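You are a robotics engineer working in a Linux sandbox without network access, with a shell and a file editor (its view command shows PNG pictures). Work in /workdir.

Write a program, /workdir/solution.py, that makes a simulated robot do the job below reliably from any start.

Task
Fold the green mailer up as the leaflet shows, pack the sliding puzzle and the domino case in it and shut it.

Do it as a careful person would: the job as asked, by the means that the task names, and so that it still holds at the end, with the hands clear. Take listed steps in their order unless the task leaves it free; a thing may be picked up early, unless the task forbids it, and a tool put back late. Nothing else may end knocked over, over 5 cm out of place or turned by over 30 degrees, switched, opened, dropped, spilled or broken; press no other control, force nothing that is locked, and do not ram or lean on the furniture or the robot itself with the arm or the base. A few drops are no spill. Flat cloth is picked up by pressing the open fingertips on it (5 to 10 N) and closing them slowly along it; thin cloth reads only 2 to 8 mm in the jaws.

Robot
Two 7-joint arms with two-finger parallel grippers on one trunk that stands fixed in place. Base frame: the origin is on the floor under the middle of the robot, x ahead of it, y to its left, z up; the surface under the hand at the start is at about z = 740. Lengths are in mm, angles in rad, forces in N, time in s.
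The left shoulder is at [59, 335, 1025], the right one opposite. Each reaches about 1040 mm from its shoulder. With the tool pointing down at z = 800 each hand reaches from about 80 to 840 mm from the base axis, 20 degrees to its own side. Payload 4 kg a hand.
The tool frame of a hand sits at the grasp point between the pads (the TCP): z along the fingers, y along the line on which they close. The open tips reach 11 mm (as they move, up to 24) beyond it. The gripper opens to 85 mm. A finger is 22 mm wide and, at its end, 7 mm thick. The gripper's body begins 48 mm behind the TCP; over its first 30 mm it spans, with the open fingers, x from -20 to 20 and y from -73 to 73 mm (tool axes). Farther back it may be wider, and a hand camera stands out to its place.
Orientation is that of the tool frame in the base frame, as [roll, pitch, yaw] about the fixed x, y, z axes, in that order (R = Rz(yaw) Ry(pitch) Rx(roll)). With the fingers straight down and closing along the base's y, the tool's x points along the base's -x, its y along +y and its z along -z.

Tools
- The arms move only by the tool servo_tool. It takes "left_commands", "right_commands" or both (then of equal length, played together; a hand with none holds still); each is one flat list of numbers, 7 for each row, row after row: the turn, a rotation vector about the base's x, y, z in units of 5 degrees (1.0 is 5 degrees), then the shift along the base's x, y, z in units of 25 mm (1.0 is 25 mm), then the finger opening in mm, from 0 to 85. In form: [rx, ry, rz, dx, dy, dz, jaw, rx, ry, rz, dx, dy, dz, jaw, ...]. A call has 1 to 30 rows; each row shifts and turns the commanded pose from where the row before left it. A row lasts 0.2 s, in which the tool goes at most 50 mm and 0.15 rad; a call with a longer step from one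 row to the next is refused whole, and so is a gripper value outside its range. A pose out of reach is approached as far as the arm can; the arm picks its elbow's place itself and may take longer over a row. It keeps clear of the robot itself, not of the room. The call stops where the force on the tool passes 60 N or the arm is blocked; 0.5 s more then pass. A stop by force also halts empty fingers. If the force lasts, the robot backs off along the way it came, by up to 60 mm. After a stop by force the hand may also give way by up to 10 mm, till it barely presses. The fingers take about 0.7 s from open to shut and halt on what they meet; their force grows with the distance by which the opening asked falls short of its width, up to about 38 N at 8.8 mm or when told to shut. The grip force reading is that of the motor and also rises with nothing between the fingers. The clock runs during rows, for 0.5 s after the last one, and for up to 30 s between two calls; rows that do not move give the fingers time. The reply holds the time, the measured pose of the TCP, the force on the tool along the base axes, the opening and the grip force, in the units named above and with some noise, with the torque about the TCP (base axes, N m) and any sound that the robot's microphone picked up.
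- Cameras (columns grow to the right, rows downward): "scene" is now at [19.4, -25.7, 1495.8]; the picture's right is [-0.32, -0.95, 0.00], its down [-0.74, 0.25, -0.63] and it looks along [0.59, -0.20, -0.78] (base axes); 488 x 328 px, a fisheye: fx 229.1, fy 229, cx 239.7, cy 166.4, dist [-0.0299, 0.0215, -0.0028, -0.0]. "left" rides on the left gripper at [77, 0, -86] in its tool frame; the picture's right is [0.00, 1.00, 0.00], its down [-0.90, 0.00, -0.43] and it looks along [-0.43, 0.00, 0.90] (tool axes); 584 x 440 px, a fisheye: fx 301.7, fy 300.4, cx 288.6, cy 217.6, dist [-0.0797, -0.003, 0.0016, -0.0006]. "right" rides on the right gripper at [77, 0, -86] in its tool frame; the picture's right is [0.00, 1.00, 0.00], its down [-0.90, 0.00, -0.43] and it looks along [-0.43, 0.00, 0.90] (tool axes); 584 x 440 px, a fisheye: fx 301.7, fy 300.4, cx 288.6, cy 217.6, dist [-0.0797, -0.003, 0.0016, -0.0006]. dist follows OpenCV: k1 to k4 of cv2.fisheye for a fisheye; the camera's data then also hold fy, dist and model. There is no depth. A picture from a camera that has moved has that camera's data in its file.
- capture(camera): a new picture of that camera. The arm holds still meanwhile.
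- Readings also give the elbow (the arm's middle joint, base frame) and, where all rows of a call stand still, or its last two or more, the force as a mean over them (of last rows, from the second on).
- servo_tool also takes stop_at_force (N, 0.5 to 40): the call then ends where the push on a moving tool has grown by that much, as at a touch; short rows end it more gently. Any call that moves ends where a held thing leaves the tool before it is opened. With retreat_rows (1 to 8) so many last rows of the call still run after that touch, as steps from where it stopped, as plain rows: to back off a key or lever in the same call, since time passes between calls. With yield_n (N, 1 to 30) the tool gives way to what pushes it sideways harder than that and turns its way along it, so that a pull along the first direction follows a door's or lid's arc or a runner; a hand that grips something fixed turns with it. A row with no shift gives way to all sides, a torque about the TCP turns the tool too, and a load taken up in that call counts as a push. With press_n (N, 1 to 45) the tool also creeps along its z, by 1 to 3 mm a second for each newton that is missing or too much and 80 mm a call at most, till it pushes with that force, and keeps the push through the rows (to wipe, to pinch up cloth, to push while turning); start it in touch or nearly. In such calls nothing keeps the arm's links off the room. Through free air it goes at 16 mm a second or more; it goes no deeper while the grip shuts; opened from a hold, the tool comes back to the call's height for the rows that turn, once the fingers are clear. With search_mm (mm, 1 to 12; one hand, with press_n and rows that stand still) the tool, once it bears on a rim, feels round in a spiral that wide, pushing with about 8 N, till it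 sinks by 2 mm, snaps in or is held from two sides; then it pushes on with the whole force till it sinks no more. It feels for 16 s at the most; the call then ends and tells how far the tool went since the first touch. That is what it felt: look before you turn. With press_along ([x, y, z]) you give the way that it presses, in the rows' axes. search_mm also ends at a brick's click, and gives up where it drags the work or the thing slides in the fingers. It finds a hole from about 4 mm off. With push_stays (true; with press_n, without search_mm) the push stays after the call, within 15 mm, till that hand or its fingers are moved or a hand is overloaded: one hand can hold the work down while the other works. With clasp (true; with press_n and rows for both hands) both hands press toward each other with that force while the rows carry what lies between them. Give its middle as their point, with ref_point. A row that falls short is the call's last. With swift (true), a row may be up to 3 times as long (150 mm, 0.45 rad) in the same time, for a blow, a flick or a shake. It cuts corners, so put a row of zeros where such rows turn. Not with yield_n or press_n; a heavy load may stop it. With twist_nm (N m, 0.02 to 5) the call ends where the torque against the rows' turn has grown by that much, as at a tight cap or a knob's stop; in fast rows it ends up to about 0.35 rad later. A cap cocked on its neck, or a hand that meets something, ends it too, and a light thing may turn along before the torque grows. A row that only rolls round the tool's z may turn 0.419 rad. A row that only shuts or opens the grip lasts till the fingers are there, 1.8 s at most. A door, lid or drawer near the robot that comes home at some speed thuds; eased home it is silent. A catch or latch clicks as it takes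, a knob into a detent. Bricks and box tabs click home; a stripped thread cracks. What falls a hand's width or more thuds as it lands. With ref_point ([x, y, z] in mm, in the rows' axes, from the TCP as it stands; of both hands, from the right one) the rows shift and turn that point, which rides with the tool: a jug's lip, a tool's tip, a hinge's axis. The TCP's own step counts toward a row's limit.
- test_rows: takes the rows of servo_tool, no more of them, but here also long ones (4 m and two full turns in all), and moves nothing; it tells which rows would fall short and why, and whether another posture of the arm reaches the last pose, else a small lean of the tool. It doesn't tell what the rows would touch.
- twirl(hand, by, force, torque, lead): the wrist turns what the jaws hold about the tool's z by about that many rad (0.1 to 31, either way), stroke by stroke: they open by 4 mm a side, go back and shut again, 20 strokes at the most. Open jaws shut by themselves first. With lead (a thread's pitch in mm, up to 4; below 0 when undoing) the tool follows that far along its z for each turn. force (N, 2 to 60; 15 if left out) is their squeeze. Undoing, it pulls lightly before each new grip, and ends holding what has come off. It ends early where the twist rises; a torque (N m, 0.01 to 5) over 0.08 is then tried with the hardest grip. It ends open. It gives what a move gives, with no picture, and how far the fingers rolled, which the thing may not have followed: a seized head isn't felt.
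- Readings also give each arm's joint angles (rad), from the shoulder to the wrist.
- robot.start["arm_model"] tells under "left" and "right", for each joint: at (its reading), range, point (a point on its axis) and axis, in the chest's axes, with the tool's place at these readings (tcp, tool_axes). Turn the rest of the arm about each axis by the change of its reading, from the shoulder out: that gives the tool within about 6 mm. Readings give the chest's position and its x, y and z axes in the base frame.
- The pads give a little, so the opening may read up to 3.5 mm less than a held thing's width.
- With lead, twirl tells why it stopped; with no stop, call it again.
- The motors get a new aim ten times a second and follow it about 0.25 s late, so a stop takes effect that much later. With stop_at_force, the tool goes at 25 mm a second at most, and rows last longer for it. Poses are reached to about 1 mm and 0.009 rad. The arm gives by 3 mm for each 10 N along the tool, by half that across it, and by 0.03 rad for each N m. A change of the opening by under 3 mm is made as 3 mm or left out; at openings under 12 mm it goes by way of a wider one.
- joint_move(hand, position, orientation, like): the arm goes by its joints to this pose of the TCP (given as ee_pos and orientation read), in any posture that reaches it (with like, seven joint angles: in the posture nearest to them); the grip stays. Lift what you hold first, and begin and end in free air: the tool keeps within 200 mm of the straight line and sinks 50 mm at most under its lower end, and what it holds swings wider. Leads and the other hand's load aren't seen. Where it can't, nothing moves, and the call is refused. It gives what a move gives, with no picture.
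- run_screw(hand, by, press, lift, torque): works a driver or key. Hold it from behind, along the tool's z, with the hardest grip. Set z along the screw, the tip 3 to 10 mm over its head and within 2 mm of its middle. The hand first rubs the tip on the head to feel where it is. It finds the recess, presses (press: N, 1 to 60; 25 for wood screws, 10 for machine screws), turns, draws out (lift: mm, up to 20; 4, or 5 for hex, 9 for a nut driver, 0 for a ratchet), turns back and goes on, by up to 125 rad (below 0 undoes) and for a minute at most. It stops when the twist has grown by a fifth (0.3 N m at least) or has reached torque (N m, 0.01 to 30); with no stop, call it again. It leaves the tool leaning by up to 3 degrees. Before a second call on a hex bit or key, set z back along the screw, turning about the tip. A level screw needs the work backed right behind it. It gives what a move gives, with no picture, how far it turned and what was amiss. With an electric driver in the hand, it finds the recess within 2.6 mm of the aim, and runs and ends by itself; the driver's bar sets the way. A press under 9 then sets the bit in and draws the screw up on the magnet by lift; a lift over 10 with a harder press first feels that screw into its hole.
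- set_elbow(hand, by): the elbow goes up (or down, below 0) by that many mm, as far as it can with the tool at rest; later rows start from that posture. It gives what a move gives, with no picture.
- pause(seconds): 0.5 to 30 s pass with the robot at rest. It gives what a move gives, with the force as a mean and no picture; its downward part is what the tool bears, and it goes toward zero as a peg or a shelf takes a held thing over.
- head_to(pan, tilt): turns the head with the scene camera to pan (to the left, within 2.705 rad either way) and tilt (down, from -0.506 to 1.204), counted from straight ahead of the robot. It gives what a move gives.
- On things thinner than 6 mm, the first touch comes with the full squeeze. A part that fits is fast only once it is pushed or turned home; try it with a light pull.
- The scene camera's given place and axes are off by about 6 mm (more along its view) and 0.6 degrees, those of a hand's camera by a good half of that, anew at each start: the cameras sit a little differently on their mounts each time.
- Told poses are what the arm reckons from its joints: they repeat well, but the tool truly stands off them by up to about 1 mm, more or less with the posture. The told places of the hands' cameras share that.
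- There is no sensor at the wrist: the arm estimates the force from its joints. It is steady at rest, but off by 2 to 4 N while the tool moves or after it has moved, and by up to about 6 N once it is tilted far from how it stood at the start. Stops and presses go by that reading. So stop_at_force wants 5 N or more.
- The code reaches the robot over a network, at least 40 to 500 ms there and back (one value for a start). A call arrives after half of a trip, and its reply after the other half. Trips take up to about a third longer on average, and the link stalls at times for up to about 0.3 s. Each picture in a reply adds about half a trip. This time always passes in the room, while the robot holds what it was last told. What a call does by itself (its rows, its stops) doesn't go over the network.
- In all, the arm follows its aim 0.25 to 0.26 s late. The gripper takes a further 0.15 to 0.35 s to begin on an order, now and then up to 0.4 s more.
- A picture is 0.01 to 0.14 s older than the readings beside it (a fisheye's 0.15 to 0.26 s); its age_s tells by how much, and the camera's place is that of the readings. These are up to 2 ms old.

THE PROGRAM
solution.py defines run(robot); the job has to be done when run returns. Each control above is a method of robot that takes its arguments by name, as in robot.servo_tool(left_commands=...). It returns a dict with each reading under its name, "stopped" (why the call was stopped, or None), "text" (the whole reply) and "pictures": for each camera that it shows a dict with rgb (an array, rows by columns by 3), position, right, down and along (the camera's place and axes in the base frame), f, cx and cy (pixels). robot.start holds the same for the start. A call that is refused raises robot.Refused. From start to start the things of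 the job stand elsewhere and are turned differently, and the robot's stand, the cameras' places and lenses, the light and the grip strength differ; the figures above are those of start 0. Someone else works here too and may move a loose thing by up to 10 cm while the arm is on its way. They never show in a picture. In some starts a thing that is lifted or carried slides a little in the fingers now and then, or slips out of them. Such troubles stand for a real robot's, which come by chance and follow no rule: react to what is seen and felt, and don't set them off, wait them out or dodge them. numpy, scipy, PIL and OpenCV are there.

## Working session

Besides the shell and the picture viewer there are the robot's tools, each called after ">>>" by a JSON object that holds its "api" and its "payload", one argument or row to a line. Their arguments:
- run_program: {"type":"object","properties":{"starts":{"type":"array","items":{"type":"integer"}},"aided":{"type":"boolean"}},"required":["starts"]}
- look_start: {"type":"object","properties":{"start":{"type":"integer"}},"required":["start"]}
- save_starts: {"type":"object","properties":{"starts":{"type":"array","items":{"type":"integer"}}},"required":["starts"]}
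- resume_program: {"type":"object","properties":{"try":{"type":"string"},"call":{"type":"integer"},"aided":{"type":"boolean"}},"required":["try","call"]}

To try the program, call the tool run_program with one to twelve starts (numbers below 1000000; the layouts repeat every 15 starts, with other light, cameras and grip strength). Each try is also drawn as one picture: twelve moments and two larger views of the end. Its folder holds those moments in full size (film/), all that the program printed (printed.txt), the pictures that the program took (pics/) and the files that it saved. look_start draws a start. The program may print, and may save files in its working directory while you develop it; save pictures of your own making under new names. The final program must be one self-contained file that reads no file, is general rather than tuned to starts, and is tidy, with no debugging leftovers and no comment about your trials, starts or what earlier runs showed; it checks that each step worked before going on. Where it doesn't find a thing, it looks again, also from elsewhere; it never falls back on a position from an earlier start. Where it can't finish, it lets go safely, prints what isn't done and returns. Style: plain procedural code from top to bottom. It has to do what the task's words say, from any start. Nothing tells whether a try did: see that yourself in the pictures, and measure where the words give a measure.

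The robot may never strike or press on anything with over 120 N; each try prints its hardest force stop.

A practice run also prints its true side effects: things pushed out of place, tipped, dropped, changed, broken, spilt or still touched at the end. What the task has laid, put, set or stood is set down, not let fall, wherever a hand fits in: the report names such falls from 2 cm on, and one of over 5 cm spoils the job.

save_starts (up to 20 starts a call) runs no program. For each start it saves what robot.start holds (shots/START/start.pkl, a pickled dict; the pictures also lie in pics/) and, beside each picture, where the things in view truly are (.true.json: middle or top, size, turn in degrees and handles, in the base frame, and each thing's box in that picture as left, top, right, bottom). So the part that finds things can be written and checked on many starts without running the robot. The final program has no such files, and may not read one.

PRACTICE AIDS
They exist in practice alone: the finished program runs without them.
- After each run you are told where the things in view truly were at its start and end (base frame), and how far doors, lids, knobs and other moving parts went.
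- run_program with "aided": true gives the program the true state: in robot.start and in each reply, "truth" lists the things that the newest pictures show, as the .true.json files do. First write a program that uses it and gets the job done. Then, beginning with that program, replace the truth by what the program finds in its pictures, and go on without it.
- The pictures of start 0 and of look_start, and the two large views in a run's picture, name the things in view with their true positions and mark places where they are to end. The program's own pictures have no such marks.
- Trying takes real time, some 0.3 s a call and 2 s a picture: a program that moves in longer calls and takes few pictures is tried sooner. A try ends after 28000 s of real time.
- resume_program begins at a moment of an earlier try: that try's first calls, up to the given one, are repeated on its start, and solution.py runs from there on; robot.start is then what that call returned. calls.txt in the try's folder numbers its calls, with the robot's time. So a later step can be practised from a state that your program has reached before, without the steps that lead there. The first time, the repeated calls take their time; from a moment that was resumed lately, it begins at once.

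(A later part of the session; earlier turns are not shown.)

>>> {"api": "run_program", "payload": {
  "starts": [0,1,9,13],
  "aided": true
}}

```text
start 0: the program ran to its end; ended at 87 s after 47 calls; force stops 0; side effects: none; picture: runs/050_start0/film.png
truly, at the start (base frame, mm): green mailer middle [533.0, 84.0, 741.0], turned -123.0 degrees; sliding puzzle middle [554.0, -200.0, 754.0], turned 170.0 degrees; green mailer inside top [536.0, 82.0, 743.0], turned -123.0 degrees; domino case middle [528.0, -302.0, 754.0], turned 163.0 degrees; order board middle [540.0, -253.0, 742.0], turned 166.0 degrees; green mailer left front ear middle [521.0, 221.0, 741.0], turned to -0.0 degrees (shut 90.0, open 0.0); green mailer front wall middle [461.0, 131.0, 741.0], turned to 0.0 degrees (shut 90.0, open 0.0); green mailer left outer wall middle [598.0, 184.0, 741.0], turned to -0.0 degrees (shut 90.0, open 0.0); green mailer left wall top middle [617.0, 214.0, 741.0], turned to 0.0 degrees (shut 90.0, open 0.0); green mailer left inner wall middle [636.0, 242.0, 741.0], turned to 0.0 degrees (shut 90.0, open 0.0); green mailer right inner wall middle [430.0, -75.0, 741.0], turned to 0.0 degrees (shut 90.0, open 0.0); green mailer right back ear middle [544.0, -54.0, 741.0], turned to 0.0 degrees (shut 90.0, open 0.0); green mailer right lid wing middle [621.0, -93.0, 741.0], turned to 0.0 degrees (shut 90.0, open 0.0); green mailer right wall top middle [448.0, -46.0, 741.0], turned to 0.0 degrees (shut 90.0, open 0.0); green mailer left back ear middle [663.0, 129.0, 741.0], turned to 0.0 degrees (shut 90.0, open 0.0); green mailer right front ear middle [402.0, 39.0, 741.0], turned to -0.0 degrees (shut 90.0, open 0.0)
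truly, at the end (base frame, mm): green mailer middle [443.0, 192.0, 742.0], turned -71.0 degrees; sliding puzzle middle [554.0, -200.0, 754.0], turned 170.0 degrees; green mailer inside top [447.0, 193.0, 743.0], turned -71.0 degrees; domino case middle [528.0, -302.0, 754.0], turned 163.0 degrees; order board middle [540.0, -253.0, 742.0], turned 166.0 degrees; green mailer left back ear middle [488.0, 322.0, 742.0], turned to 0.0 degrees (shut 90.0, open 0.0); green mailer left outer wall middle [405.0, 306.0, 742.0], turned to 0.0 degrees (shut 90.0, open 0.0); green mailer left wall top middle [394.0, 339.0, 742.0], turned to -0.0 degrees (shut 90.0, open 0.0); green mailer back wall middle [525.0, 220.0, 742.0], turned to -0.0 degrees (shut 90.0, open 0.0); green mailer left lid wing middle [573.0, 341.0, 742.0], turned to 0.0 degrees (shut 90.0, open 0.0); green mailer left inner wall middle [383.0, 371.0, 742.0], turned to 0.0 degrees (shut 90.0, open 0.0); green mailer lid middle [604.0, 246.0, 742.0], turned to 0.0 degrees (shut 90.0, open 0.0); green mailer left front ear middle [328.0, 269.0, 742.0], turned to 0.0 degrees (shut 90.0, open 0.0); green mailer front wall middle [362.0, 165.0, 742.0], turned to 0.0 degrees (shut 90.0, open 0.0); green mailer tuck flap middle [681.0, 272.0, 742.0], turned to -0.0 degrees (shut 90.0, open 0.0); green mailer right back ear middle [558.0, 116.0, 742.0], turned to 0.0 degrees (shut 90.0, open 0.0)
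truly, parts that move: green mailer left front ear turns from 90 (shut) to 0 (open) degrees: -0 at the start, -0 to -0 on the way, 0 at the end; green mailer front wall turns from 90 (shut) to 0 (open) degrees: 0 at the start, 0 to 0 on the way, 0 at the end; green mailer left outer wall turns from 90 (shut) to 0 (open) degrees: -0 at the start, -0 to -0 on the way, 0 at the end; green mailer left wall top turns from 90 (shut) to 0 (open) degrees: 0 at the start, 0 to 0 on the way, -0 at the end; green mailer left inner wall turns from 90 (shut) to 0 (open) degrees: 0 at the start, 0 to 0 on the way, 0 at the end; green mailer right inner wall turns from 90 (shut) to 0 (open) degrees: 0 at the start, 0 to 0 on the way, -0 at the end; green mailer right back ear turns from 90 (shut) to 0 (open) degrees: 0 at the start, 0 to 0 on the way, 0 at the end; green mailer right lid wing turns from 90 (shut) to 0 (open) degrees: 0 at the start, 0 to 0 on the way, 0 at the end
TROUBLE the mailer can't be made out

start 1: the program ran to its end; ended at 1010 s after 405 calls; force stops 0; side effects: none; picture: runs/050_start1/film.png
truly, at the start (base frame, mm): green mailer middle [618.0, 292.0, 741.0], turned -48.0 degrees; sliding puzzle middle [552.0, -87.0, 754.0], turned -97.0 degrees; green mailer inside top [621.0, 295.0, 743.0], turned -48.0 degrees; domino case middle [655.0, -106.0, 754.0], turned -104.0 degrees; order board middle [606.0, -97.0, 742.0], turned -101.0 degrees; green mailer left front ear middle [483.0, 317.0, 741.0], turned to -0.0 degrees (shut 90.0, open 0.0); green mailer left outer wall middle [538.0, 382.0, 741.0], turned to -0.0 degrees (shut 90.0, open 0.0); green mailer left wall top middle [515.0, 408.0, 741.0], turned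 to 0.0 degrees (shut 90.0, open 0.0); green mailer front wall middle [555.0, 235.0, 741.0], turned to 0.0 degrees (shut 90.0, open 0.0); green mailer left inner wall middle [492.0, 433.0, 741.0], turned to 0.0 degrees (shut 90.0, open 0.0); green mailer left back ear middle [609.0, 430.0, 741.0], turned to 0.0 degrees (shut 90.0, open 0.0); green mailer right front ear middle [628.0, 155.0, 741.0], turned to -0.0 degrees (shut 90.0, open 0.0); green mailer back wall middle [683.0, 350.0, 741.0], turned to -0.0 degrees (shut 90.0, open 0.0); green mailer right outer wall middle [699.0, 203.0, 741.0], turned to -0.0 degrees (shut 90.0, open 0.0); orange t-shirt middle [811.0, -372.0, 776.0], its own corners (two of the hem, then the upper outer ends) [[815.0, -451.0, 745.0], [807.0, -379.0, 745.0], [909.0, -323.0, 745.0], [734.0, -427.0, 745.0]], the middle of its top edge [833.0, -288.0, 749.0], 21% lying open; green mailer left lid wing middle [678.0, 481.0, 741.0], turned to 0.0 degrees (shut 90.0, open 0.0)
truly, at the end (base frame, mm): green mailer middle [579.0, 159.0, 741.0], turned -90.0 degrees; order board middle [606.0, -97.0, 742.0], turned -101.0 degrees; green mailer left wall top middle [579.0, 244.0, 804.0], turned to 93.6 degrees (shut 90.0, open 0.0); green mailer right wall top middle [578.0, 74.0, 804.0], turned to 92.7 degrees (shut 90.0, open 0.0); green mailer left outer wall middle [579.0, 247.0, 773.0], turned to 89.6 degrees (shut 90.0, open 0.0); green mailer left inner wall middle [579.0, 240.0, 773.0], turned to 85.8 degrees (shut 90.0, open 0.0); green mailer right outer wall middle [578.0, 70.0, 773.0], turned to 89.6 degrees (shut 90.0, open 0.0); green mailer right inner wall middle [578.0, 77.0, 773.0], turned to 86.7 degrees (shut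 90.0, open 0.0); green mailer right lid wing middle [579.0, 85.0, 779.0], turned to 98.3 degrees (shut 90.0, open 0.0); green mailer lid middle [579.0, 159.0, 802.0], turned to 91.1 degrees (shut 90.0, open 0.0); green mailer back wall middle [633.0, 158.0, 773.0], turned to 91.1 degrees (shut 90.0, open 0.0); green mailer tuck flap middle [527.0, 159.0, 772.0], turned to 88.5 degrees (shut 90.0, open 0.0); green mailer front wall middle [524.0, 159.0, 773.0], turned to 89.2 degrees (shut 90.0, open 0.0); orange t-shirt middle [811.0, -372.0, 776.0], its own corners (two of the hem, then the upper outer ends) [[815.0, -451.0, 745.0], [807.0, -379.0, 745.0], [909.0, -323.0, 745.0], [734.0, -427.0, 745.0]], the middle of its top edge [833.0, -288.0, 749.0], 21% lying open; laundry bin middle [820.0, -375.0, 782.0], turned 0.0 degrees
truly, parts that move: green mailer left front ear turns from 90 (shut) to 0 (open) degrees: -0 at the start, -25.5 to 162.7 on the way, 89.5 at the end; green mailer left outer wall turns from 90 (shut) to 0 (open) degrees: -0 at the start, -0 to 90.4 on the way, 89.6 at the end; green mailer left wall top turns from 90 (shut) to 0 (open) degrees: 0 at the start, -0.5 to 99.1 on the way, 93.6 at the end; green mailer front wall turns from 90 (shut) to 0 (open) degrees: 0 at the start, 0 to 145.5 on the way, 89.2 at the end; green mailer left inner wall turns from 90 (shut) to 0 (open) degrees: 0 at the start, 0 to 107.9 on the way, 85.8 at the end; green mailer left back ear turns from 90 (shut) to 0 (open) degrees: 0 at the start, -27.9 to 158.7 on the way, 89.5 at the end; green mailer right front ear turns from 90 (shut) to 0 (open) degrees: -0 at the start, -25.5 to 163.4 on the way, 89.5 at the end; green mailer back wall turns from 90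 (shut) to 0 (open) degrees: -0 at the start, -0 to 146.8 on the way, 91.1 at the end

start 9: the program ran to its end; ended at 984 s after 389 calls; force stops 0; side effects: none; picture: runs/050_start9/film.png
truly, at the start (base frame, mm): green mailer middle [612.0, 146.0, 741.0], turned -85.0 degrees; sliding puzzle middle [639.0, -201.0, 754.0], turned -71.0 degrees; green mailer inside top [616.0, 146.0, 743.0], turned -85.0 degrees; domino case middle [740.0, -174.0, 754.0], turned -78.0 degrees; green mailer left front ear middle [519.0, 247.0, 741.0], turned to -0.0 degrees (shut 90.0, open 0.0); green mailer front wall middle [527.0, 138.0, 741.0], turned to -0.0 degrees (shut 90.0, open 0.0); green mailer left outer wall middle [602.0, 265.0, 741.0], turned to -0.0 degrees (shut 90.0, open 0.0); green mailer left wall top middle [599.0, 300.0, 741.0], turned to 0.0 degrees (shut 90.0, open 0.0); green mailer left inner wall middle [596.0, 334.0, 741.0], turned to 0.0 degrees (shut 90.0, open 0.0); green mailer left back ear middle [687.0, 262.0, 741.0], turned to 0.0 degrees (shut 90.0, open 0.0); green mailer right front ear middle [537.0, 30.0, 741.0], turned to -0.0 degrees (shut 90.0, open 0.0); green mailer back wall middle [698.0, 153.0, 741.0], turned to -0.0 degrees (shut 90.0, open 0.0); green mailer right outer wall middle [623.0, 26.0, 741.0], turned to -0.0 degrees (shut 90.0, open 0.0); green mailer right wall top middle [626.0, -9.0, 741.0], turned to 0.0 degrees (shut 90.0, open 0.0); green mailer left lid wing middle [774.0, 260.0, 741.0], turned to 0.0 degrees (shut 90.0, open 0.0); green mailer right back ear middle [706.0, 44.0, 741.0], turned to 0.0 degrees (shut 90.0, open 0.0)
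truly, at the end (base frame, mm): order board middle [691.0, -186.0, 742.0], turned -75.0 degrees; green mailer left wall top middle [584.0, 243.0, 804.0], turned to 92.8 degrees (shut 90.0, open 0.0); green mailer right wall top middle [584.0, 73.0, 804.0], turned to 92.7 degrees (shut 90.0, open 0.0); green mailer left outer wall middle [584.0, 246.0, 773.0], turned to 89.6 degrees (shut 90.0, open 0.0); green mailer left inner wall middle [584.0, 239.0, 773.0], turned to 86.5 degrees (shut 90.0, open 0.0); green mailer right outer wall middle [584.0, 69.0, 773.0], turned to 89.6 degrees (shut 90.0, open 0.0); green mailer right inner wall middle [584.0, 76.0, 773.0], turned to 86.6 degrees (shut 90.0, open 0.0); green mailer right lid wing middle [585.0, 84.0, 780.0], turned to 98.2 degrees (shut 90.0, open 0.0); green mailer lid middle [584.0, 158.0, 803.0], turned to 90.9 degrees (shut 90.0, open 0.0); green mailer back wall middle [638.0, 157.0, 773.0], turned to 91.1 degrees (shut 90.0, open 0.0); green mailer tuck flap middle [532.0, 158.0, 773.0], turned to 88.7 degrees (shut 90.0, open 0.0); green mailer front wall middle [529.0, 158.0, 773.0], turned to 89.2 degrees (shut 90.0, open 0.0)
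truly, parts that move: green mailer left front ear turns from 90 (shut) to 0 (open) degrees: -0 at the start, -18.7 to 165.4 on the way, 89.5 at the end; green mailer front wall turns from 90 (shut) to 0 (open) degrees: -0 at the start, -0 to 143.1 on the way, 89.2 at the end; green mailer left outer wall turns from 90 (shut) to 0 (open) degrees: -0 at the start, -0 to 90.4 on the way, 89.6 at the end; green mailer left wall top turns from 90 (shut) to 0 (open) degrees: 0 at the start, -0.4 to 99.2 on the way, 92.8 at the end; green mailer left inner wall turns from 90 (shut) to 0 (open) degrees: 0 at the start, 0 to 101.2 on the way, 86.5 at the end; green mailer left back ear turns from 90 (shut) to 0 (open) degrees: 0 at the start, -27.9 to 158.6 on the way, 89.5 at the end; green mailer right front ear turns from 90 (shut) to 0 (open) degrees: -0 at the start, -18.7 to 163 on the way, 89.5 at the end; green mailer back wall turns from 90 (shut) to 0 (open) degrees: -0 at the start, -0 to 146.7 on the way, 91.1 at the end

start 13: the program ran to its end; ended at 989 s after 386 calls; force stops 0; side effects: none; picture: runs/050_start13/film.png
truly, at the start (base frame, mm): green mailer middle [593.0, 260.0, 741.0], turned -105.0 degrees; sliding puzzle middle [735.0, -13.0, 754.0], turned -144.0 degrees; green mailer inside top [597.0, 259.0, 743.0], turned -105.0 degrees; domino case middle [790.0, -102.0, 754.0], turned -151.0 degrees; green mailer left front ear middle [539.0, 387.0, 741.0], turned to -0.0 degrees (shut 90.0, open 0.0); green mailer front wall middle [510.0, 282.0, 741.0], turned to 0.0 degrees (shut 90.0, open 0.0); green mailer left outer wall middle [624.0, 376.0, 741.0], turned to -0.0 degrees (shut 90.0, open 0.0); green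 mailer left wall top middle [633.0, 410.0, 741.0], turned to 0.0 degrees (shut 90.0, open 0.0); green mailer left inner wall middle [641.0, 443.0, 741.0], turned to 0.0 degrees (shut 90.0, open 0.0); green mailer right front ear middle [484.0, 176.0, 741.0], turned to -0.0 degrees (shut 90.0, open 0.0); green mailer left back ear middle [703.0, 344.0, 741.0], turned to 0.0 degrees (shut 90.0, open 0.0); green mailer back wall middle [677.0, 238.0, 741.0], turned to -0.0 degrees (shut 90.0, open 0.0); green mailer right outer wall middle [563.0, 144.0, 741.0], turned to -0.0 degrees (shut 90.0, open 0.0); green mailer right wall top middle [554.0, 110.0, 741.0], turned to 0.0 degrees (shut 90.0, open 0.0); green mailer right back ear middle [647.0, 133.0, 741.0], turned to 0.0 degrees (shut 90.0, open 0.0); green mailer left lid wing middle [784.0, 313.0, 741.0], turned to 0.0 degrees (shut 90.0, open 0.0)
truly, at the end (base frame, mm): green mailer middle [578.0, 161.0, 741.0], turned -89.0 degrees; green mailer left wall top middle [576.0, 246.0, 804.0], turned to 93.2 degrees (shut 90.0, open 0.0); green mailer right wall top middle [579.0, 76.0, 804.0], turned to 90.8 degrees (shut 90.0, open 0.0); green mailer left outer wall middle [576.0, 250.0, 773.0], turned to 89.6 degrees (shut 90.0, open 0.0); green mailer right outer wall middle [579.0, 73.0, 773.0], turned to 89.6 degrees (shut 90.0, open 0.0); green mailer left inner wall middle [576.0, 243.0, 773.0], turned to 86.1 degrees (shut 90.0, open 0.0); green mailer right inner wall middle [579.0, 80.0, 773.0], turned to 88.6 degrees (shut 90.0, open 0.0); green mailer right lid wing middle [580.0, 88.0, 779.0], turned to 98.4 degrees (shut 90.0, open 0.0); order board middle [763.0, -59.0, 742.0], turned -148.0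 degrees; green mailer lid middle [578.0, 161.0, 802.0], turned to 91.3 degrees (shut 90.0, open 0.0); green mailer back wall middle [631.0, 162.0, 773.0], turned to 91.1 degrees (shut 90.0, open 0.0); green mailer tuck flap middle [526.0, 160.0, 772.0], turned to 88.2 degrees (shut 90.0, open 0.0); green mailer front wall middle [523.0, 160.0, 773.0], turned to 89.3 degrees (shut 90.0, open 0.0); orange t-shirt middle [861.0, -322.0, 776.0], its own corners (two of the hem, then the upper outer ends) [[865.0, -401.0, 745.0], [857.0, -329.0, 745.0], [959.0, -273.0, 745.0], [784.0, -377.0, 745.0]], the middle of its top edge [883.0, -238.0, 749.0], 21% lying open; laundry bin middle [870.0, -325.0, 782.0], turned 0.0 degrees
truly, parts that move: green mailer left front ear turns from 90 (shut) to 0 (open) degrees: -0 at the start, -25.1 to 163.9 on the way, 89.5 at the end; green mailer front wall turns from 90 (shut) to 0 (open) degrees: 0 at the start, 0 to 145.4 on the way, 89.3 at the end; green mailer left outer wall turns from 90 (shut) to 0 (open) degrees: -0 at the start, -0 to 90.4 on the way, 89.6 at the end; green mailer left wall top turns from 90 (shut) to 0 (open) degrees: 0 at the start, -0.4 to 98.9 on the way, 93.2 at the end; green mailer left inner wall turns from 90 (shut) to 0 (open) degrees: 0 at the start, 0 to 106.8 on the way, 86.1 at the end; green mailer right front ear turns from 90 (shut) to 0 (open) degrees: -0 at the start, -25.1 to 162.7 on the way, 89.8 at the end; green mailer left back ear turns from 90 (shut) to 0 (open) degrees: 0 at the start, -27.9 to 158.7 on the way, 89.5 at the end; green mailer back wall turns from 90 (shut) to 0 (open) degrees: -0 at the start, -0 to 146.6 on the way, 91.1 at the end
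```

View /workdir/runs/050_start1/film.png

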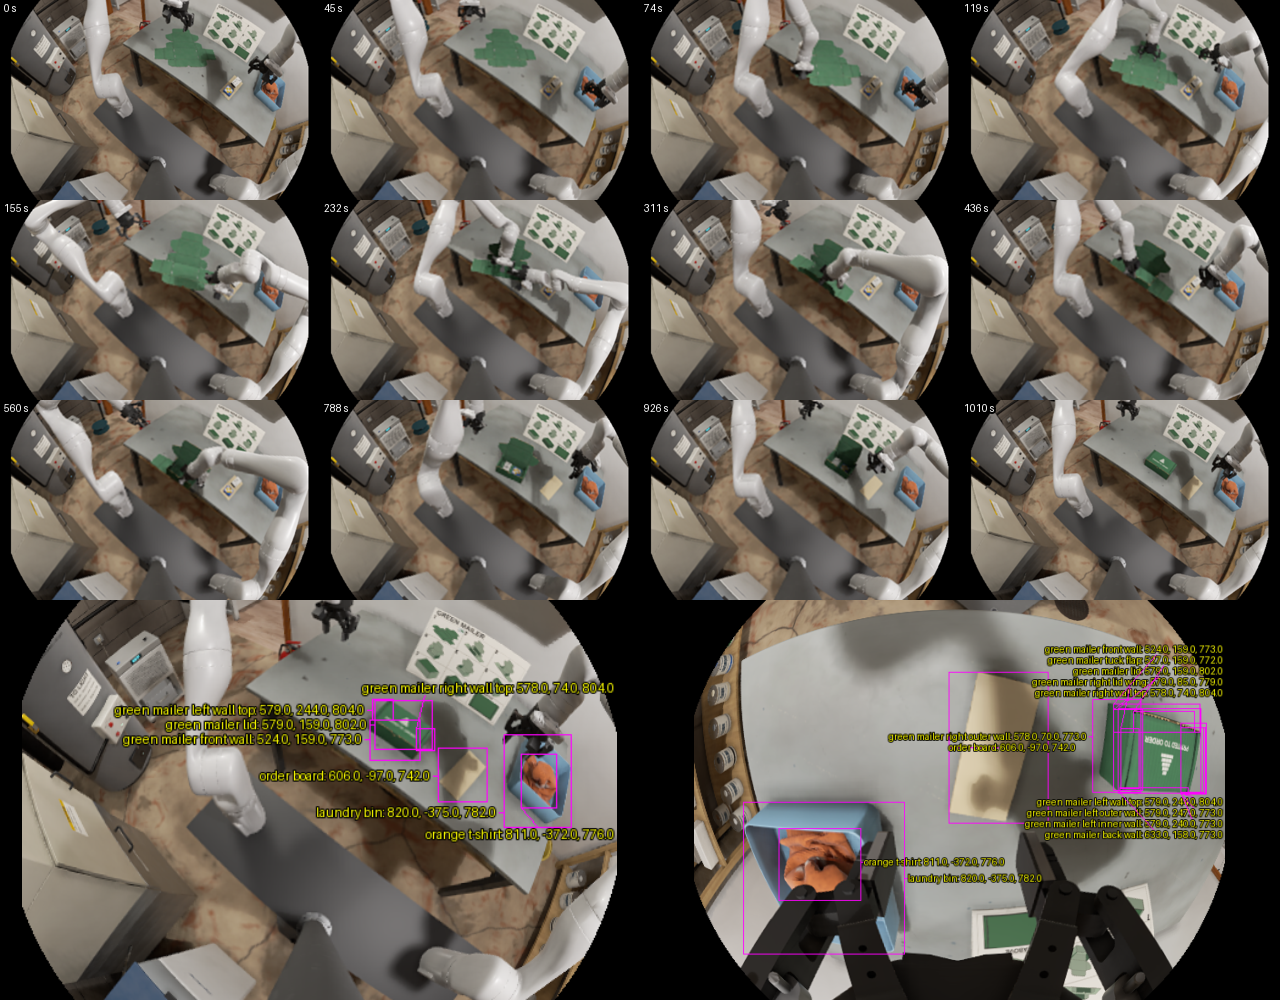

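```bash
cd /workdir; cut -c1-220 runs/050_start0/notes.txt; echo; cut -c1-250 runs/050_start1/notes.txt
```

```text
[0] ===== find the mailer and the items t 0.0
[19] item sliding puzzle 0.91 [ 554.2 -201.    80.5] err [ 0.2 -1.   0.5] z 754.0 tilt 0
[21] item domino case 0.96 [ 529.8 -303.   164. ] err [ 1.8 -1.   1. ] z 754.0 tilt 0
[22] ===== start the back crease t 38.3
[24] view_from_above>inspect l True 0.98 [531.8  83.9] -122.7 err [ 0.7 -1. ] 0.3
[35] view_from_above>inspect l True 0.98 [532.9 242.2] -125.4 err [ 1.8 -1.3] 0.6
[42] view_from_above>inspect l False 0.09 [532.9 242.2] -125.4 err [-93.   44.2] -54.4
[44] view_from_above>inspect l False 0.07 [532.9 242.2] -125.4 err [-93.   44.2] -54.4
[46] view_from_above>inspect l False 0.13 [532.9 242.2] -125.4 err [-93.   44.2] -54.4
[46] TROUBLE the mailer can't be made out ['steps:1367', 'start_back_crease:703', 'slide_to_edge:676', 'view_from_above:669', 'inspect:577']
[46] left [-0.777, 0.784, -1.592, 1.583, 0.785, 1.573, 2.328] [ 474.7  308.  1000.   180.     0.     0.     0. ]
[46] right [-0.398, 0.447, -0.867, 1.573, 0.349, 1.286, 2.62] [ 480. -250. 1000.  180.    0.    0.   85.]
[47] end [532.9 242.2] -125.4 err [-93.   44.2] -54.4

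[0] ===== find the mailer and the items t 0.0
[19] item sliding puzzle 0.89 [553.1 -87.   83.5] err [1.1 0.  0.5] z 754.0 tilt 0
[21] item domino case 0.99 [ 655.1 -105.7  256. ] err [0.1 0.3 0. ] z 754.0 tilt 0
[22] ===== start the back crease t 45.2
[24] view_from_above>inspect l True 0.97 [618.9 291.4] -48.1 err [1.1 0.3] -0.1
[35] view_from_above>inspect l True 0.96 [513.5 196. ] -49.0 err [ 1.1 -0.3] -0.0
[41] view_from_above>inspect l True 0.97 [527.5 219.3] -63.5 err [0.8 0.2] -0.5
[51] view_from_above>inspect l True 1.00 [486.4 210.5] -64.2 err [0.6 0.1] -0.2
[69] start_back_crease>inspect l True 1.00 [484.8 210.4] -64.2 err [ 0.5 -0.5] -0.2 bw=38/38
[69] ===== fold the back wall t 144.0
[91] view_from_above>inspect l True 1.00 [484.6 210. ] -64.0 err [1.2 0. ] 0.0 bw=87/87 lbe=-12/-12 rbe=-13/-13
[91] ===== fold the front wall t 212.1
[110] view_from_above>inspect l True 0.97 [490.7 212.1] -62.1 err [1.1 0.2] -0.1 fw=87/87 bw=85/85 lfe=-11/-12 lbe=-12/-12 rfe=-11/-12 rbe=-13/-13
[110] ===== fold the ears in t 275.2
[114] grab>inspect r True 0.91 [489.7 212.3] -62.5 err [ 0.4 -0.6] -0.5 fw=88/87 bw=84/85 lfe=-11/-12 lbe=-13/-12 rfe=-10/-12 rbe=-14/-13
[120] carry>inspect l True 0.87 [438.  209.8] -89.8 err [ 1.2 -0.1] 0.2 fw=90/90 bw=82/82 lfe=-10/-12 lbe=-12 rfe=-11/-12 rbe=-13/-13
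[136] fold_ears>inspect l True 0.92 [438.2 209.2] -90.0 err [1.8 0.2] 0.0 fw=90/90 bw=75/74 lfe=92/94 lbe=93/91 rfe=-12/-12 rbe=-13/-13
[144] grab>inspect l True 0.91 [438.5 210. ] -90.1 err [1.  0.5] -0.1 fw=90/87 bw=75/75 lfe=92/94 lbe=92/91 rfe=-13/-12 rbe=-13/-13
[163] fold_ears>inspect r True 0.28 [438.2 210.9] -90.1 err [-0.9  0.2] -0.1 fw=90/90 bw=74/74 lfe=92/94 lbe=93/91 rfe=92/94 rbe=93/92
[168] ===== fold the side walls t 430.2
[187]   ! bear_down heard: click, click
[194] fold_side_wall>inspect r False 0.31 [438.2 210.9] -90.1 err [-0.9  0.2] -0.1 fw=90/90 bw=74/88 lfe=92/94 lbe=93/91 rfe=92/90 rbe=92/90 row=90/90 rwt=90/86 riw=90/93
[196] fold_side_wall>inspect r True 0.23 [437.7 210.7] -90.0 err [-0.7 -0.3] -0.0 fw=90/90 bw=88/88 lfe=92/94 lbe=93/91 rfe=92/90 rbe=92/90 row=91/90 rwt=90/86 riw=90/93
[214] grab>inspect r True 0.84 [442.9 211. ] -90.1 err [-1.   4.9] -0.1 fw=90/90 bw=90/88 lfe=92/93 lbe=92 rfe=92/90 rbe=92/90 row=92/90 rwt=90/93 riw=90/86
[228] carry>inspect l True 0.85 [539.6 147. ] -90.0 err [ 1.  -0.4] -0.0 fw=90/90 bw=88/88 lfe=92/93 lbe=92/91 low=46 rfe=92/90 rbe=92/90 row=90/90 rwt=90/93 riw=90/86
[239]   ! bear_down heard: click, click
[247] fold_side_wall>inspect l True 0.91 [540.6 146.2] -90.2 err [2.8 0.7] -0.2 fw=90/90 bw=89/89 lfe=92/90 lbe=92 low=88/90 lwt=90/89 liw=90/90 rfe=92/90 rbe=92/90 row=88/90 rwt=90/93 riw=90/87
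[256] ===== pack the sliding puzzle t 650.2
[259] carry>inspect l True 0.91 [492.7 197.4] -90.2 err [0.6 0.7] -0.2 fw=90/90 bw=89/89 lfe=92/90 lbe=92 low=89/90 lwt=90/94 liw=90/86 rfe=92/90 rbe=92/90 row=89/90 rwt=90/93 riw=90/87
[265] item sliding puzzle 0.91 [552.1 -86.8  82.5] err [ 0.1  0.2 -0.5] z 754.0 tilt 0
[267] item sliding puzzle 0.92 [552.2 -85.8  82.5] err [ 0.2  1.2 -0.5] z 754.0 tilt 0
[270]   ! feel_down stopped in row 10 (right hand): the force on the tool changed by as much as was asked; the commanded pose now 
[270] feel 5.0 [ 0.8 -0.3  1. ] 77.9
[273] carry_in>inspect l True 0.96 [492.7 197.4] -90.4 err [0.6 0.7] -0.4 fw=90 bw=88 lfe=92/90 lbe=92 low=89/90 lwt=90/94 liw=90/86 rfe=92/90 rbe=92/90 row=87/90 rwt=90/93 riw=90/87
[275] item sliding puzzle 0.94 [498.1 -53.7   0. ] err [-1.9  0.3  0. ] z 793.0 tilt 0
[278]   ! feel_down stopped in row 10 (right hand): the force on the tool changed by as much as was asked; the commanded pose now 
[278] feel 2.6 [-0.2  0.5  1.5] 56.1
[283] in_box>inspect r True 0.92 [493.  198.6] -90.2 err [-0.6  1. ] -0.2 fw=90/90 bw=89/89 lfe=92 lbe=92 low=90 lwt=90/94 liw=90 rfe=92/90 rbe=92/90 row=89/90 rwt=90/93 riw=90/87
[284] item sliding puzzle 0.93 [497.  183.6  -1. ] err [-1.   0.6 -1. ] z 752.0 tilt 0
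[289] in_box>inspect r True 0.94 [493.  198.7] -90.2 err [-0.7  1. ] -0.2 fw=90/90 bw=89/89 lfe=92 lbe=92 low=90 lwt=90/94 liw=90 rfe=92/90 rbe=92/90 row=89/90 rwt=90/93 riw=90/87
[290] item sliding puzzle 0.93 [497.  164.7  -1. ] err [-1.   0.7 -1. ] z 752.0 tilt 0
[290] ===== pack the domino case t 710.9
[292] item domino case 0.96 [ 656.8 -107.2  256. ] err [ 1.8 -0.2  0. ] z 754.0 tilt 0
[294] item domino case 0.96 [ 656.1 -106.   256. ] err [1.1 1.  0. ] z 754.0 tilt 0
[297]   ! feel_down stopped in row 10 (right hand): the force on the tool changed by as much as was asked; the commanded pose now 
[297] feel 5.0 [-1.2 -0.7  2. ] 64.0
[300] carry_in>inspect l True 0.93 [509.8 182.9] -79.6 err [ 1.1 -0.4] -0.6 fw=92 bw=88 lfe=92 lbe=92/90 low=89/90 lwt=90/94 liw=90/86 rfe=92/90 rbe=92/90 row=87/90 rwt=90/93 riw=90/87
[301]   ! carry_in stopped in row 5 (right hand): the held thing left the tool; the commanded pose is now the measured one
[303] in_box>inspect r True 0.93 [510.5 184.6] -79.5 err [-0.5  0.7] -0.5 fw=90/90 bw=89/89 lfe=92 lbe=92 low=91 lwt=90/94 liw=90 rfe=92/90 rbe=92/90 row=89/90 rwt=90/93 riw=90/87
[304] item domino case 0.37 None ([650.0, -112.0, 754.0], 0, True)
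[306] item domino case 0.96 [ 650.7 -111.7  258. ] err [0.7 0.3 0. ] z 754.0 tilt 0
[308] item domino case 0.97 [ 650.7 -111.7  258. ] err [0.7 0.3 0. ] z 754.0 tilt 0
[310] item domino case 0.96 [ 650.7 -111.7  257. ] err [ 0.7  0.3 -1. ] z 754.0 tilt 0
[313]   ! feel_down stopped in row 10 (right hand): the force on the tool changed by as much as was asked; the commanded pose now 
[313] feel 4.9 [ 1.2 -1.   1.3] 64.4
[316] carry_in>inspect l True 0.93 [509.8 182.8] -79.5 err [ 1.1 -0.4] -0.5 fw=92 bw=88 lfe=92 lbe=92/90 low=89/90 lwt=90/94 liw=90/86 rfe=92/90 rbe=92/90 row=87/90 rwt=90/93 riw=90/87
[318] item domino case 0.92 [564.2 -61.4 280.5] err [-0.8  0.6 -0.5] z 793.0 tilt 0
[321] feel 2.3 [0.1 0.  5.9] 41.9
[326] in_box>inspect r True 0.91 [510.6 184.8] -79.5 err [-0.7  0.7] -0.5 fw=89/90 bw=89/89 lfe=92 lbe=92 low=91 lwt=90/94 liw=90 rfe=92/90 rbe=92/90 row=89/90 rwt=90/93 riw=90/87
[327] item domino case 0.92 [507.6 219.2 282. ] err [0.6 0.2 0. ] z 752.0 tilt 0
[327] ===== fold the lid's wings t 770.9
[331] grab>inspect r True 0.85 [514.4 185. ] -80.1 err [-0.2  4.5] -1.1 fw=89/90 bw=90/89 lfe=92 lbe=92 low=91 lwt=90/94 liw=90 rfe=92/90 rbe=92/90 row=91/90 rwt=90/93 riw=90/87
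[337] carry>inspect l True 0.94 [574.9 158.2] -89.6 err [0.8 0.9] 0.4 fw=90/90 bw=89/90 lfe=92/90 lbe=92 low=90/90 lwt=90/94 liw=90/86 rfe=92/90 rbe=92/90 row=90/90 rwt=90/93 riw=90/87
[346] fold_wing>inspect l True 0.87 [574.8 157.1] -89.8 err [1.9 0.8] 0.2 fw=90/90 bw=90/90 lfe=92/90 lbe=92 low=91/90 lwt=90/94 liw=90/86 lw=102 rfe=92/90 rbe=92/90 row=89/90 rwt=90/93 riw=90/87
[354] grab>inspect l True 0.89 [579.1 157.3] -90.2 err [0.7 5.1] -0.2 fw=89/90 bw=91/90 lfe=92/90 lbe=92/90 low=91/90 lwt=90/94 liw=90/86 lw=102/99 rfe=92 rbe=92 row=90 rwt=90/93 riw=90
[366] fold_wing>inspect r True 0.43 [578.7 158.9] -90.6 err [ 0.1 -0.3] -0.6 fw=90/90 bw=91/90 lfe=92/90 lbe=92/90 low=91/90 lwt=90/94 liw=90/86 lw=100/99 rfe=92/90 rbe=92 row=91 rwt=90/93 riw=90/87 rw=103
[368] ===== bend the tuck flap t 913.0
[371] steady_mailer>inspect r True 0.97 [578.9 158.9] -90.9 err [ 0.1 -0.1] -0.9 fw=89/90 bw=91/90 lfe=92 lbe=92 low=90 lwt=90 liw=90 lw=100/99 rfe=92/90 rbe=92/90 row=92/90 rwt=90/93 riw=90/87 rw=103/98
[386] steps>bend_tuck r True 0.85 [582.5 160.8] -90.0 err [-1.8  3.5] -0.0 fw=88/90 bw=90/89 lid=-7/-5 tuck=65/66 lfe=92 lbe=92 low=88 lwt=90 liw=90 lw=98/99 rfe=92/90 rbe=92/90 row=91/90 rwt=90/93 riw=90/87 rw=103/98
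[386] ===== shut the lid t 963.1
[397] shut_lid>inspect l True 0.97 [579.9 153.6] -90.5 err [5.4 1. ] -0.5 fw=89/89 bw=92/91 lid=91/91 tuck=87/88 lfe=92 lbe=92 low=85 lwt=90 liw=90 lw=98/99 rfe=92/90 rbe=92/90 row=93/90 rwt=91/93 riw=90/87 rw=103/98
[400] ===== clear the hands t 994.3
[405] end [579.9 153.6] -90.5 err [5.4 1. ] -0.5 fw=89 bw=92/91 lid=91/91 tuck=87 lfe=92/90 lbe=92 low=85/90 lwt=90/94 liw=90/86 lw=98/99 rfe=92 rbe=92 row=93/90 rwt=91/93 riw=90/87 rw=103/98
```

```bash
cd /workdir && cat > nt.py <<'EOF'
"""nt.py RUN... : terse notes"""
import sys,re,glob
for r in sys.argv[1:]:
  for d in sorted(glob.glob(f'runs/{r}*')):
    print('#####',d); last=None
    for l in open(d+'/notes.txt'):
        l=l.rstrip()
        if 'as much as was asked' in l or re.match(r'\[\d+\] feel (\d|-0)\.',l): continue
        m=re.match(r'\[(\d+)\] (\S+) ([lr]) (True|False) (\S+) \[(.*?)\] (\S+)( err \[(.*?)\] (\S+))?(.*)',l)
        if m:
            bad=[f'{n}={a}/{b}' for n,a,b in re.findall(r'(\w+)=(-?\d+)/(-?\d+)',m.group(11)) if abs(int(a)-int(b))>7]
            e=[float(x) for x in (m.group(9) or '0 0').split()]+[float(m.group(10) or 0)]
            pos=[round(float(x)) for x in m.group(6).split()]
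            flag=m.group(4)=='False' or max(map(abs,e[:2]))>3.5 or abs(e[2])>1.3 or bad or 'tilt' in l
            print(f"  {m.group(1)}:{m.group(2).split('>')[0][:9]} {pos[0]},{pos[1]},{float(m.group(7)):.0f}"+(f" <<{m.group(4)} {e} {' '.join(bad)}{' tilt' if 'tilt' in l else ''}>>" if flag else ''),end=''); continue
        m=re.match(r'\[(\d+)\] item (\w+) \w+ (\S+) \[.*?\] err \[(.*?)\] z (\S+) tilt (\S+)',l)
        if m:
            e=[float(x) for x in m.group(4).split()]
            if max(map(abs,e))>3.5 or float(m.group(3))<0.8 or m.group(6)!='0': print(f'  {m.group(1)}:ITEM {m.group(2)} {m.group(3)} {e} z{m.group(5)} t{m.group(6)}',end='')
            continue
        m=re.match(r'\[(\d+)\] ===== (.*) t (\S+)',l)
        if m: print(f'\n[{m.group(1)} {m.group(2)[-14:]} {float(m.group(3)):.0f}s]',end=''); continue
        if 'click' in l: print('  CLICK'*l.count('click'),end=''); continue
        print('\n   ',l[:260],end='')
    print()
EOF
python3 nt.py 050_start9 050_start13
```

```text
##### runs/050_start9

[0  and the items 0s]
[22 he back crease 42s]  24:view_from 611,146,-85  34:view_from 613,220,-87  40:view_from 587,188,-67  50:view_from 581,201,-68  68:start_bac 581,201,-68
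[68  the back wall 133s]  90:view_from 580,200,-68
[90 the front wall 201s]  110:view_from 586,202,-66
[110 ld the ears in 266s]  114:grab 587,204,-66  120:carry 534,197,-90  136:fold_ears 533,197,-90  144:grab 534,198,-90  163:fold_ears 535,199,-91
[168 the side walls 427s]
    [179]   ! roll_wall stopped in row 7 (right hand): the held thing left the tool; the commanded pose is now the measured one
    [181]   ! roll_wall stopped in row 7 (right hand): the held thing left the tool; the commanded pose is now the measured one  CLICK  CLICK  196:fold_side 539,200,-89  215:grab 540,200,-90  229:carry 539,149,-90
    [236]   ! roll_wall stopped in row 9 (left hand): the held thing left the tool; the commanded pose is now the measured one  CLICK  CLICK  246:fold_side 539,148,-90
[255 sliding puzzle 648s]  258:carry 589,198,-90  272:carry_in 588,199,-90  282:in_box 592,199,-90  288:in_box 592,199,-90
[289 he domino case 709s]  299:carry_in 595,192,-85  309:in_box 600,192,-85
[310 he lid's wings 748s]  314:grab 601,193,-86 <<True [-1.6, 3.7, -0.8] >>  320:carry 579,158,-90  329:fold_wing 578,158,-89  337:grab 584,158,-90 <<True [1.5, 4.5, -0.2] >>  349:fold_wing 585,158,-91
[351  the tuck flap 889s]  354:steady_ma 585,158,-90  370:steps 587,159,-90
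[370 shut the lid 939s]  381:shut_lid 584,152,-91 <<True [6.1, 0.4, -0.7] >>
[384 lear the hands 970s]
    [389] end [584.3 151.9] -90.7 err [6.1 0.4] -0.7 fw=89 bw=92/91 lid=89/91 tuck=88 lfe=92/90 lbe=91 low=85/90 lwt=90/93 liw=90/86 lw=100/99 rfe=92 rbe=92 row=93/90 rwt=91/93 riw=90/87 rw=100/98
##### runs/050_start13

[0  and the items 0s]
[22 he back crease 71s]  24:view_from 593,260,-105  31:view_from 541,211,-70  37:view_from 536,204,-65  47:view_from 529,212,-66  65:start_bac 529,211,-66
[65  the back wall 157s]  88:view_from 528,212,-66
[88 the front wall 224s]  107:view_from 535,214,-64 <<True [-0.2, -0.3, -0.1] fw=103/87>>
[107 ld the ears in 286s]  111:grab 535,212,-64 <<True [1.7, -0.7, -0.3] fw=105/87>>  117:carry 485,211,-89 <<True [0.7, 0.6, -0.0]  tilt>>  133:fold_ears 483,212,-89  141:grab 484,212,-89  160:fold_ears 483,211,-89
[165 the side walls 443s]
    [176]   ! roll_wall stopped in row 7 (right hand): the held thing left the tool; the commanded pose is now the measured one  CLICK  CLICK  192:fold_side 483,210,-88  210:grab 491,210,-90 <<True [2.2, 6.6, -0.7] >>  224:carry 540,150,-89 <<True [0.9, 0.1, -0.0]  tilt>>
    [229]   ! roll_wall stopped in row 7 (left hand): the held thing left the tool; the commanded pose is now the measured one
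    [231]   ! roll_wall stopped in row 9 (left hand): the held thing left the tool; the commanded pose is now the measured one  CLICK  CLICK  243:fold_side 541,152,-89
[252 sliding puzzle 657s]  255:carry 540,200,-89  269:carry_in 540,200,-89  279:in_box 540,199,-89  285:in_box 540,199,-89
[286 he domino case 718s]  296:carry_in 568,180,-76 <<True [1.3, 3.8, 1.4] >>  298:ITEM domino 0.64 [-7.5, -2.9, 1.0] z788.0 t5
    [301] feel 11.9 [-1.  -1.9 -0.1] 42.5  306:in_box 569,180,-78
[307 he lid's wings 753s]  311:grab 574,183,-79 <<True [-0.5, 4.7, -1.0] >>  317:carry 574,159,-89  326:fold_wing 574,160,-89  334:grab 578,159,-89 <<True [0.8, 3.8, -0.4] >>  346:fold_wing 578,158,-89
[348  the tuck flap 894s]  351:steady_ma 578,158,-90  367:steps 581,158,-90
[367 shut the lid 945s]  378:shut_lid 578,159,-89
[381 lear the hands 974s]
    [386] end [578.4 159. ] -89.0 err [2.  0.3] 0.0 fw=89 bw=92/91 lid=91/91 tuck=86 lfe=92/90 lbe=92 low=88/90 lwt=90/93 liw=90/86 lw=99/99 rfe=92 rbe=92 row=92/90 rwt=90/91 riw=90/89 rw=101/98
```

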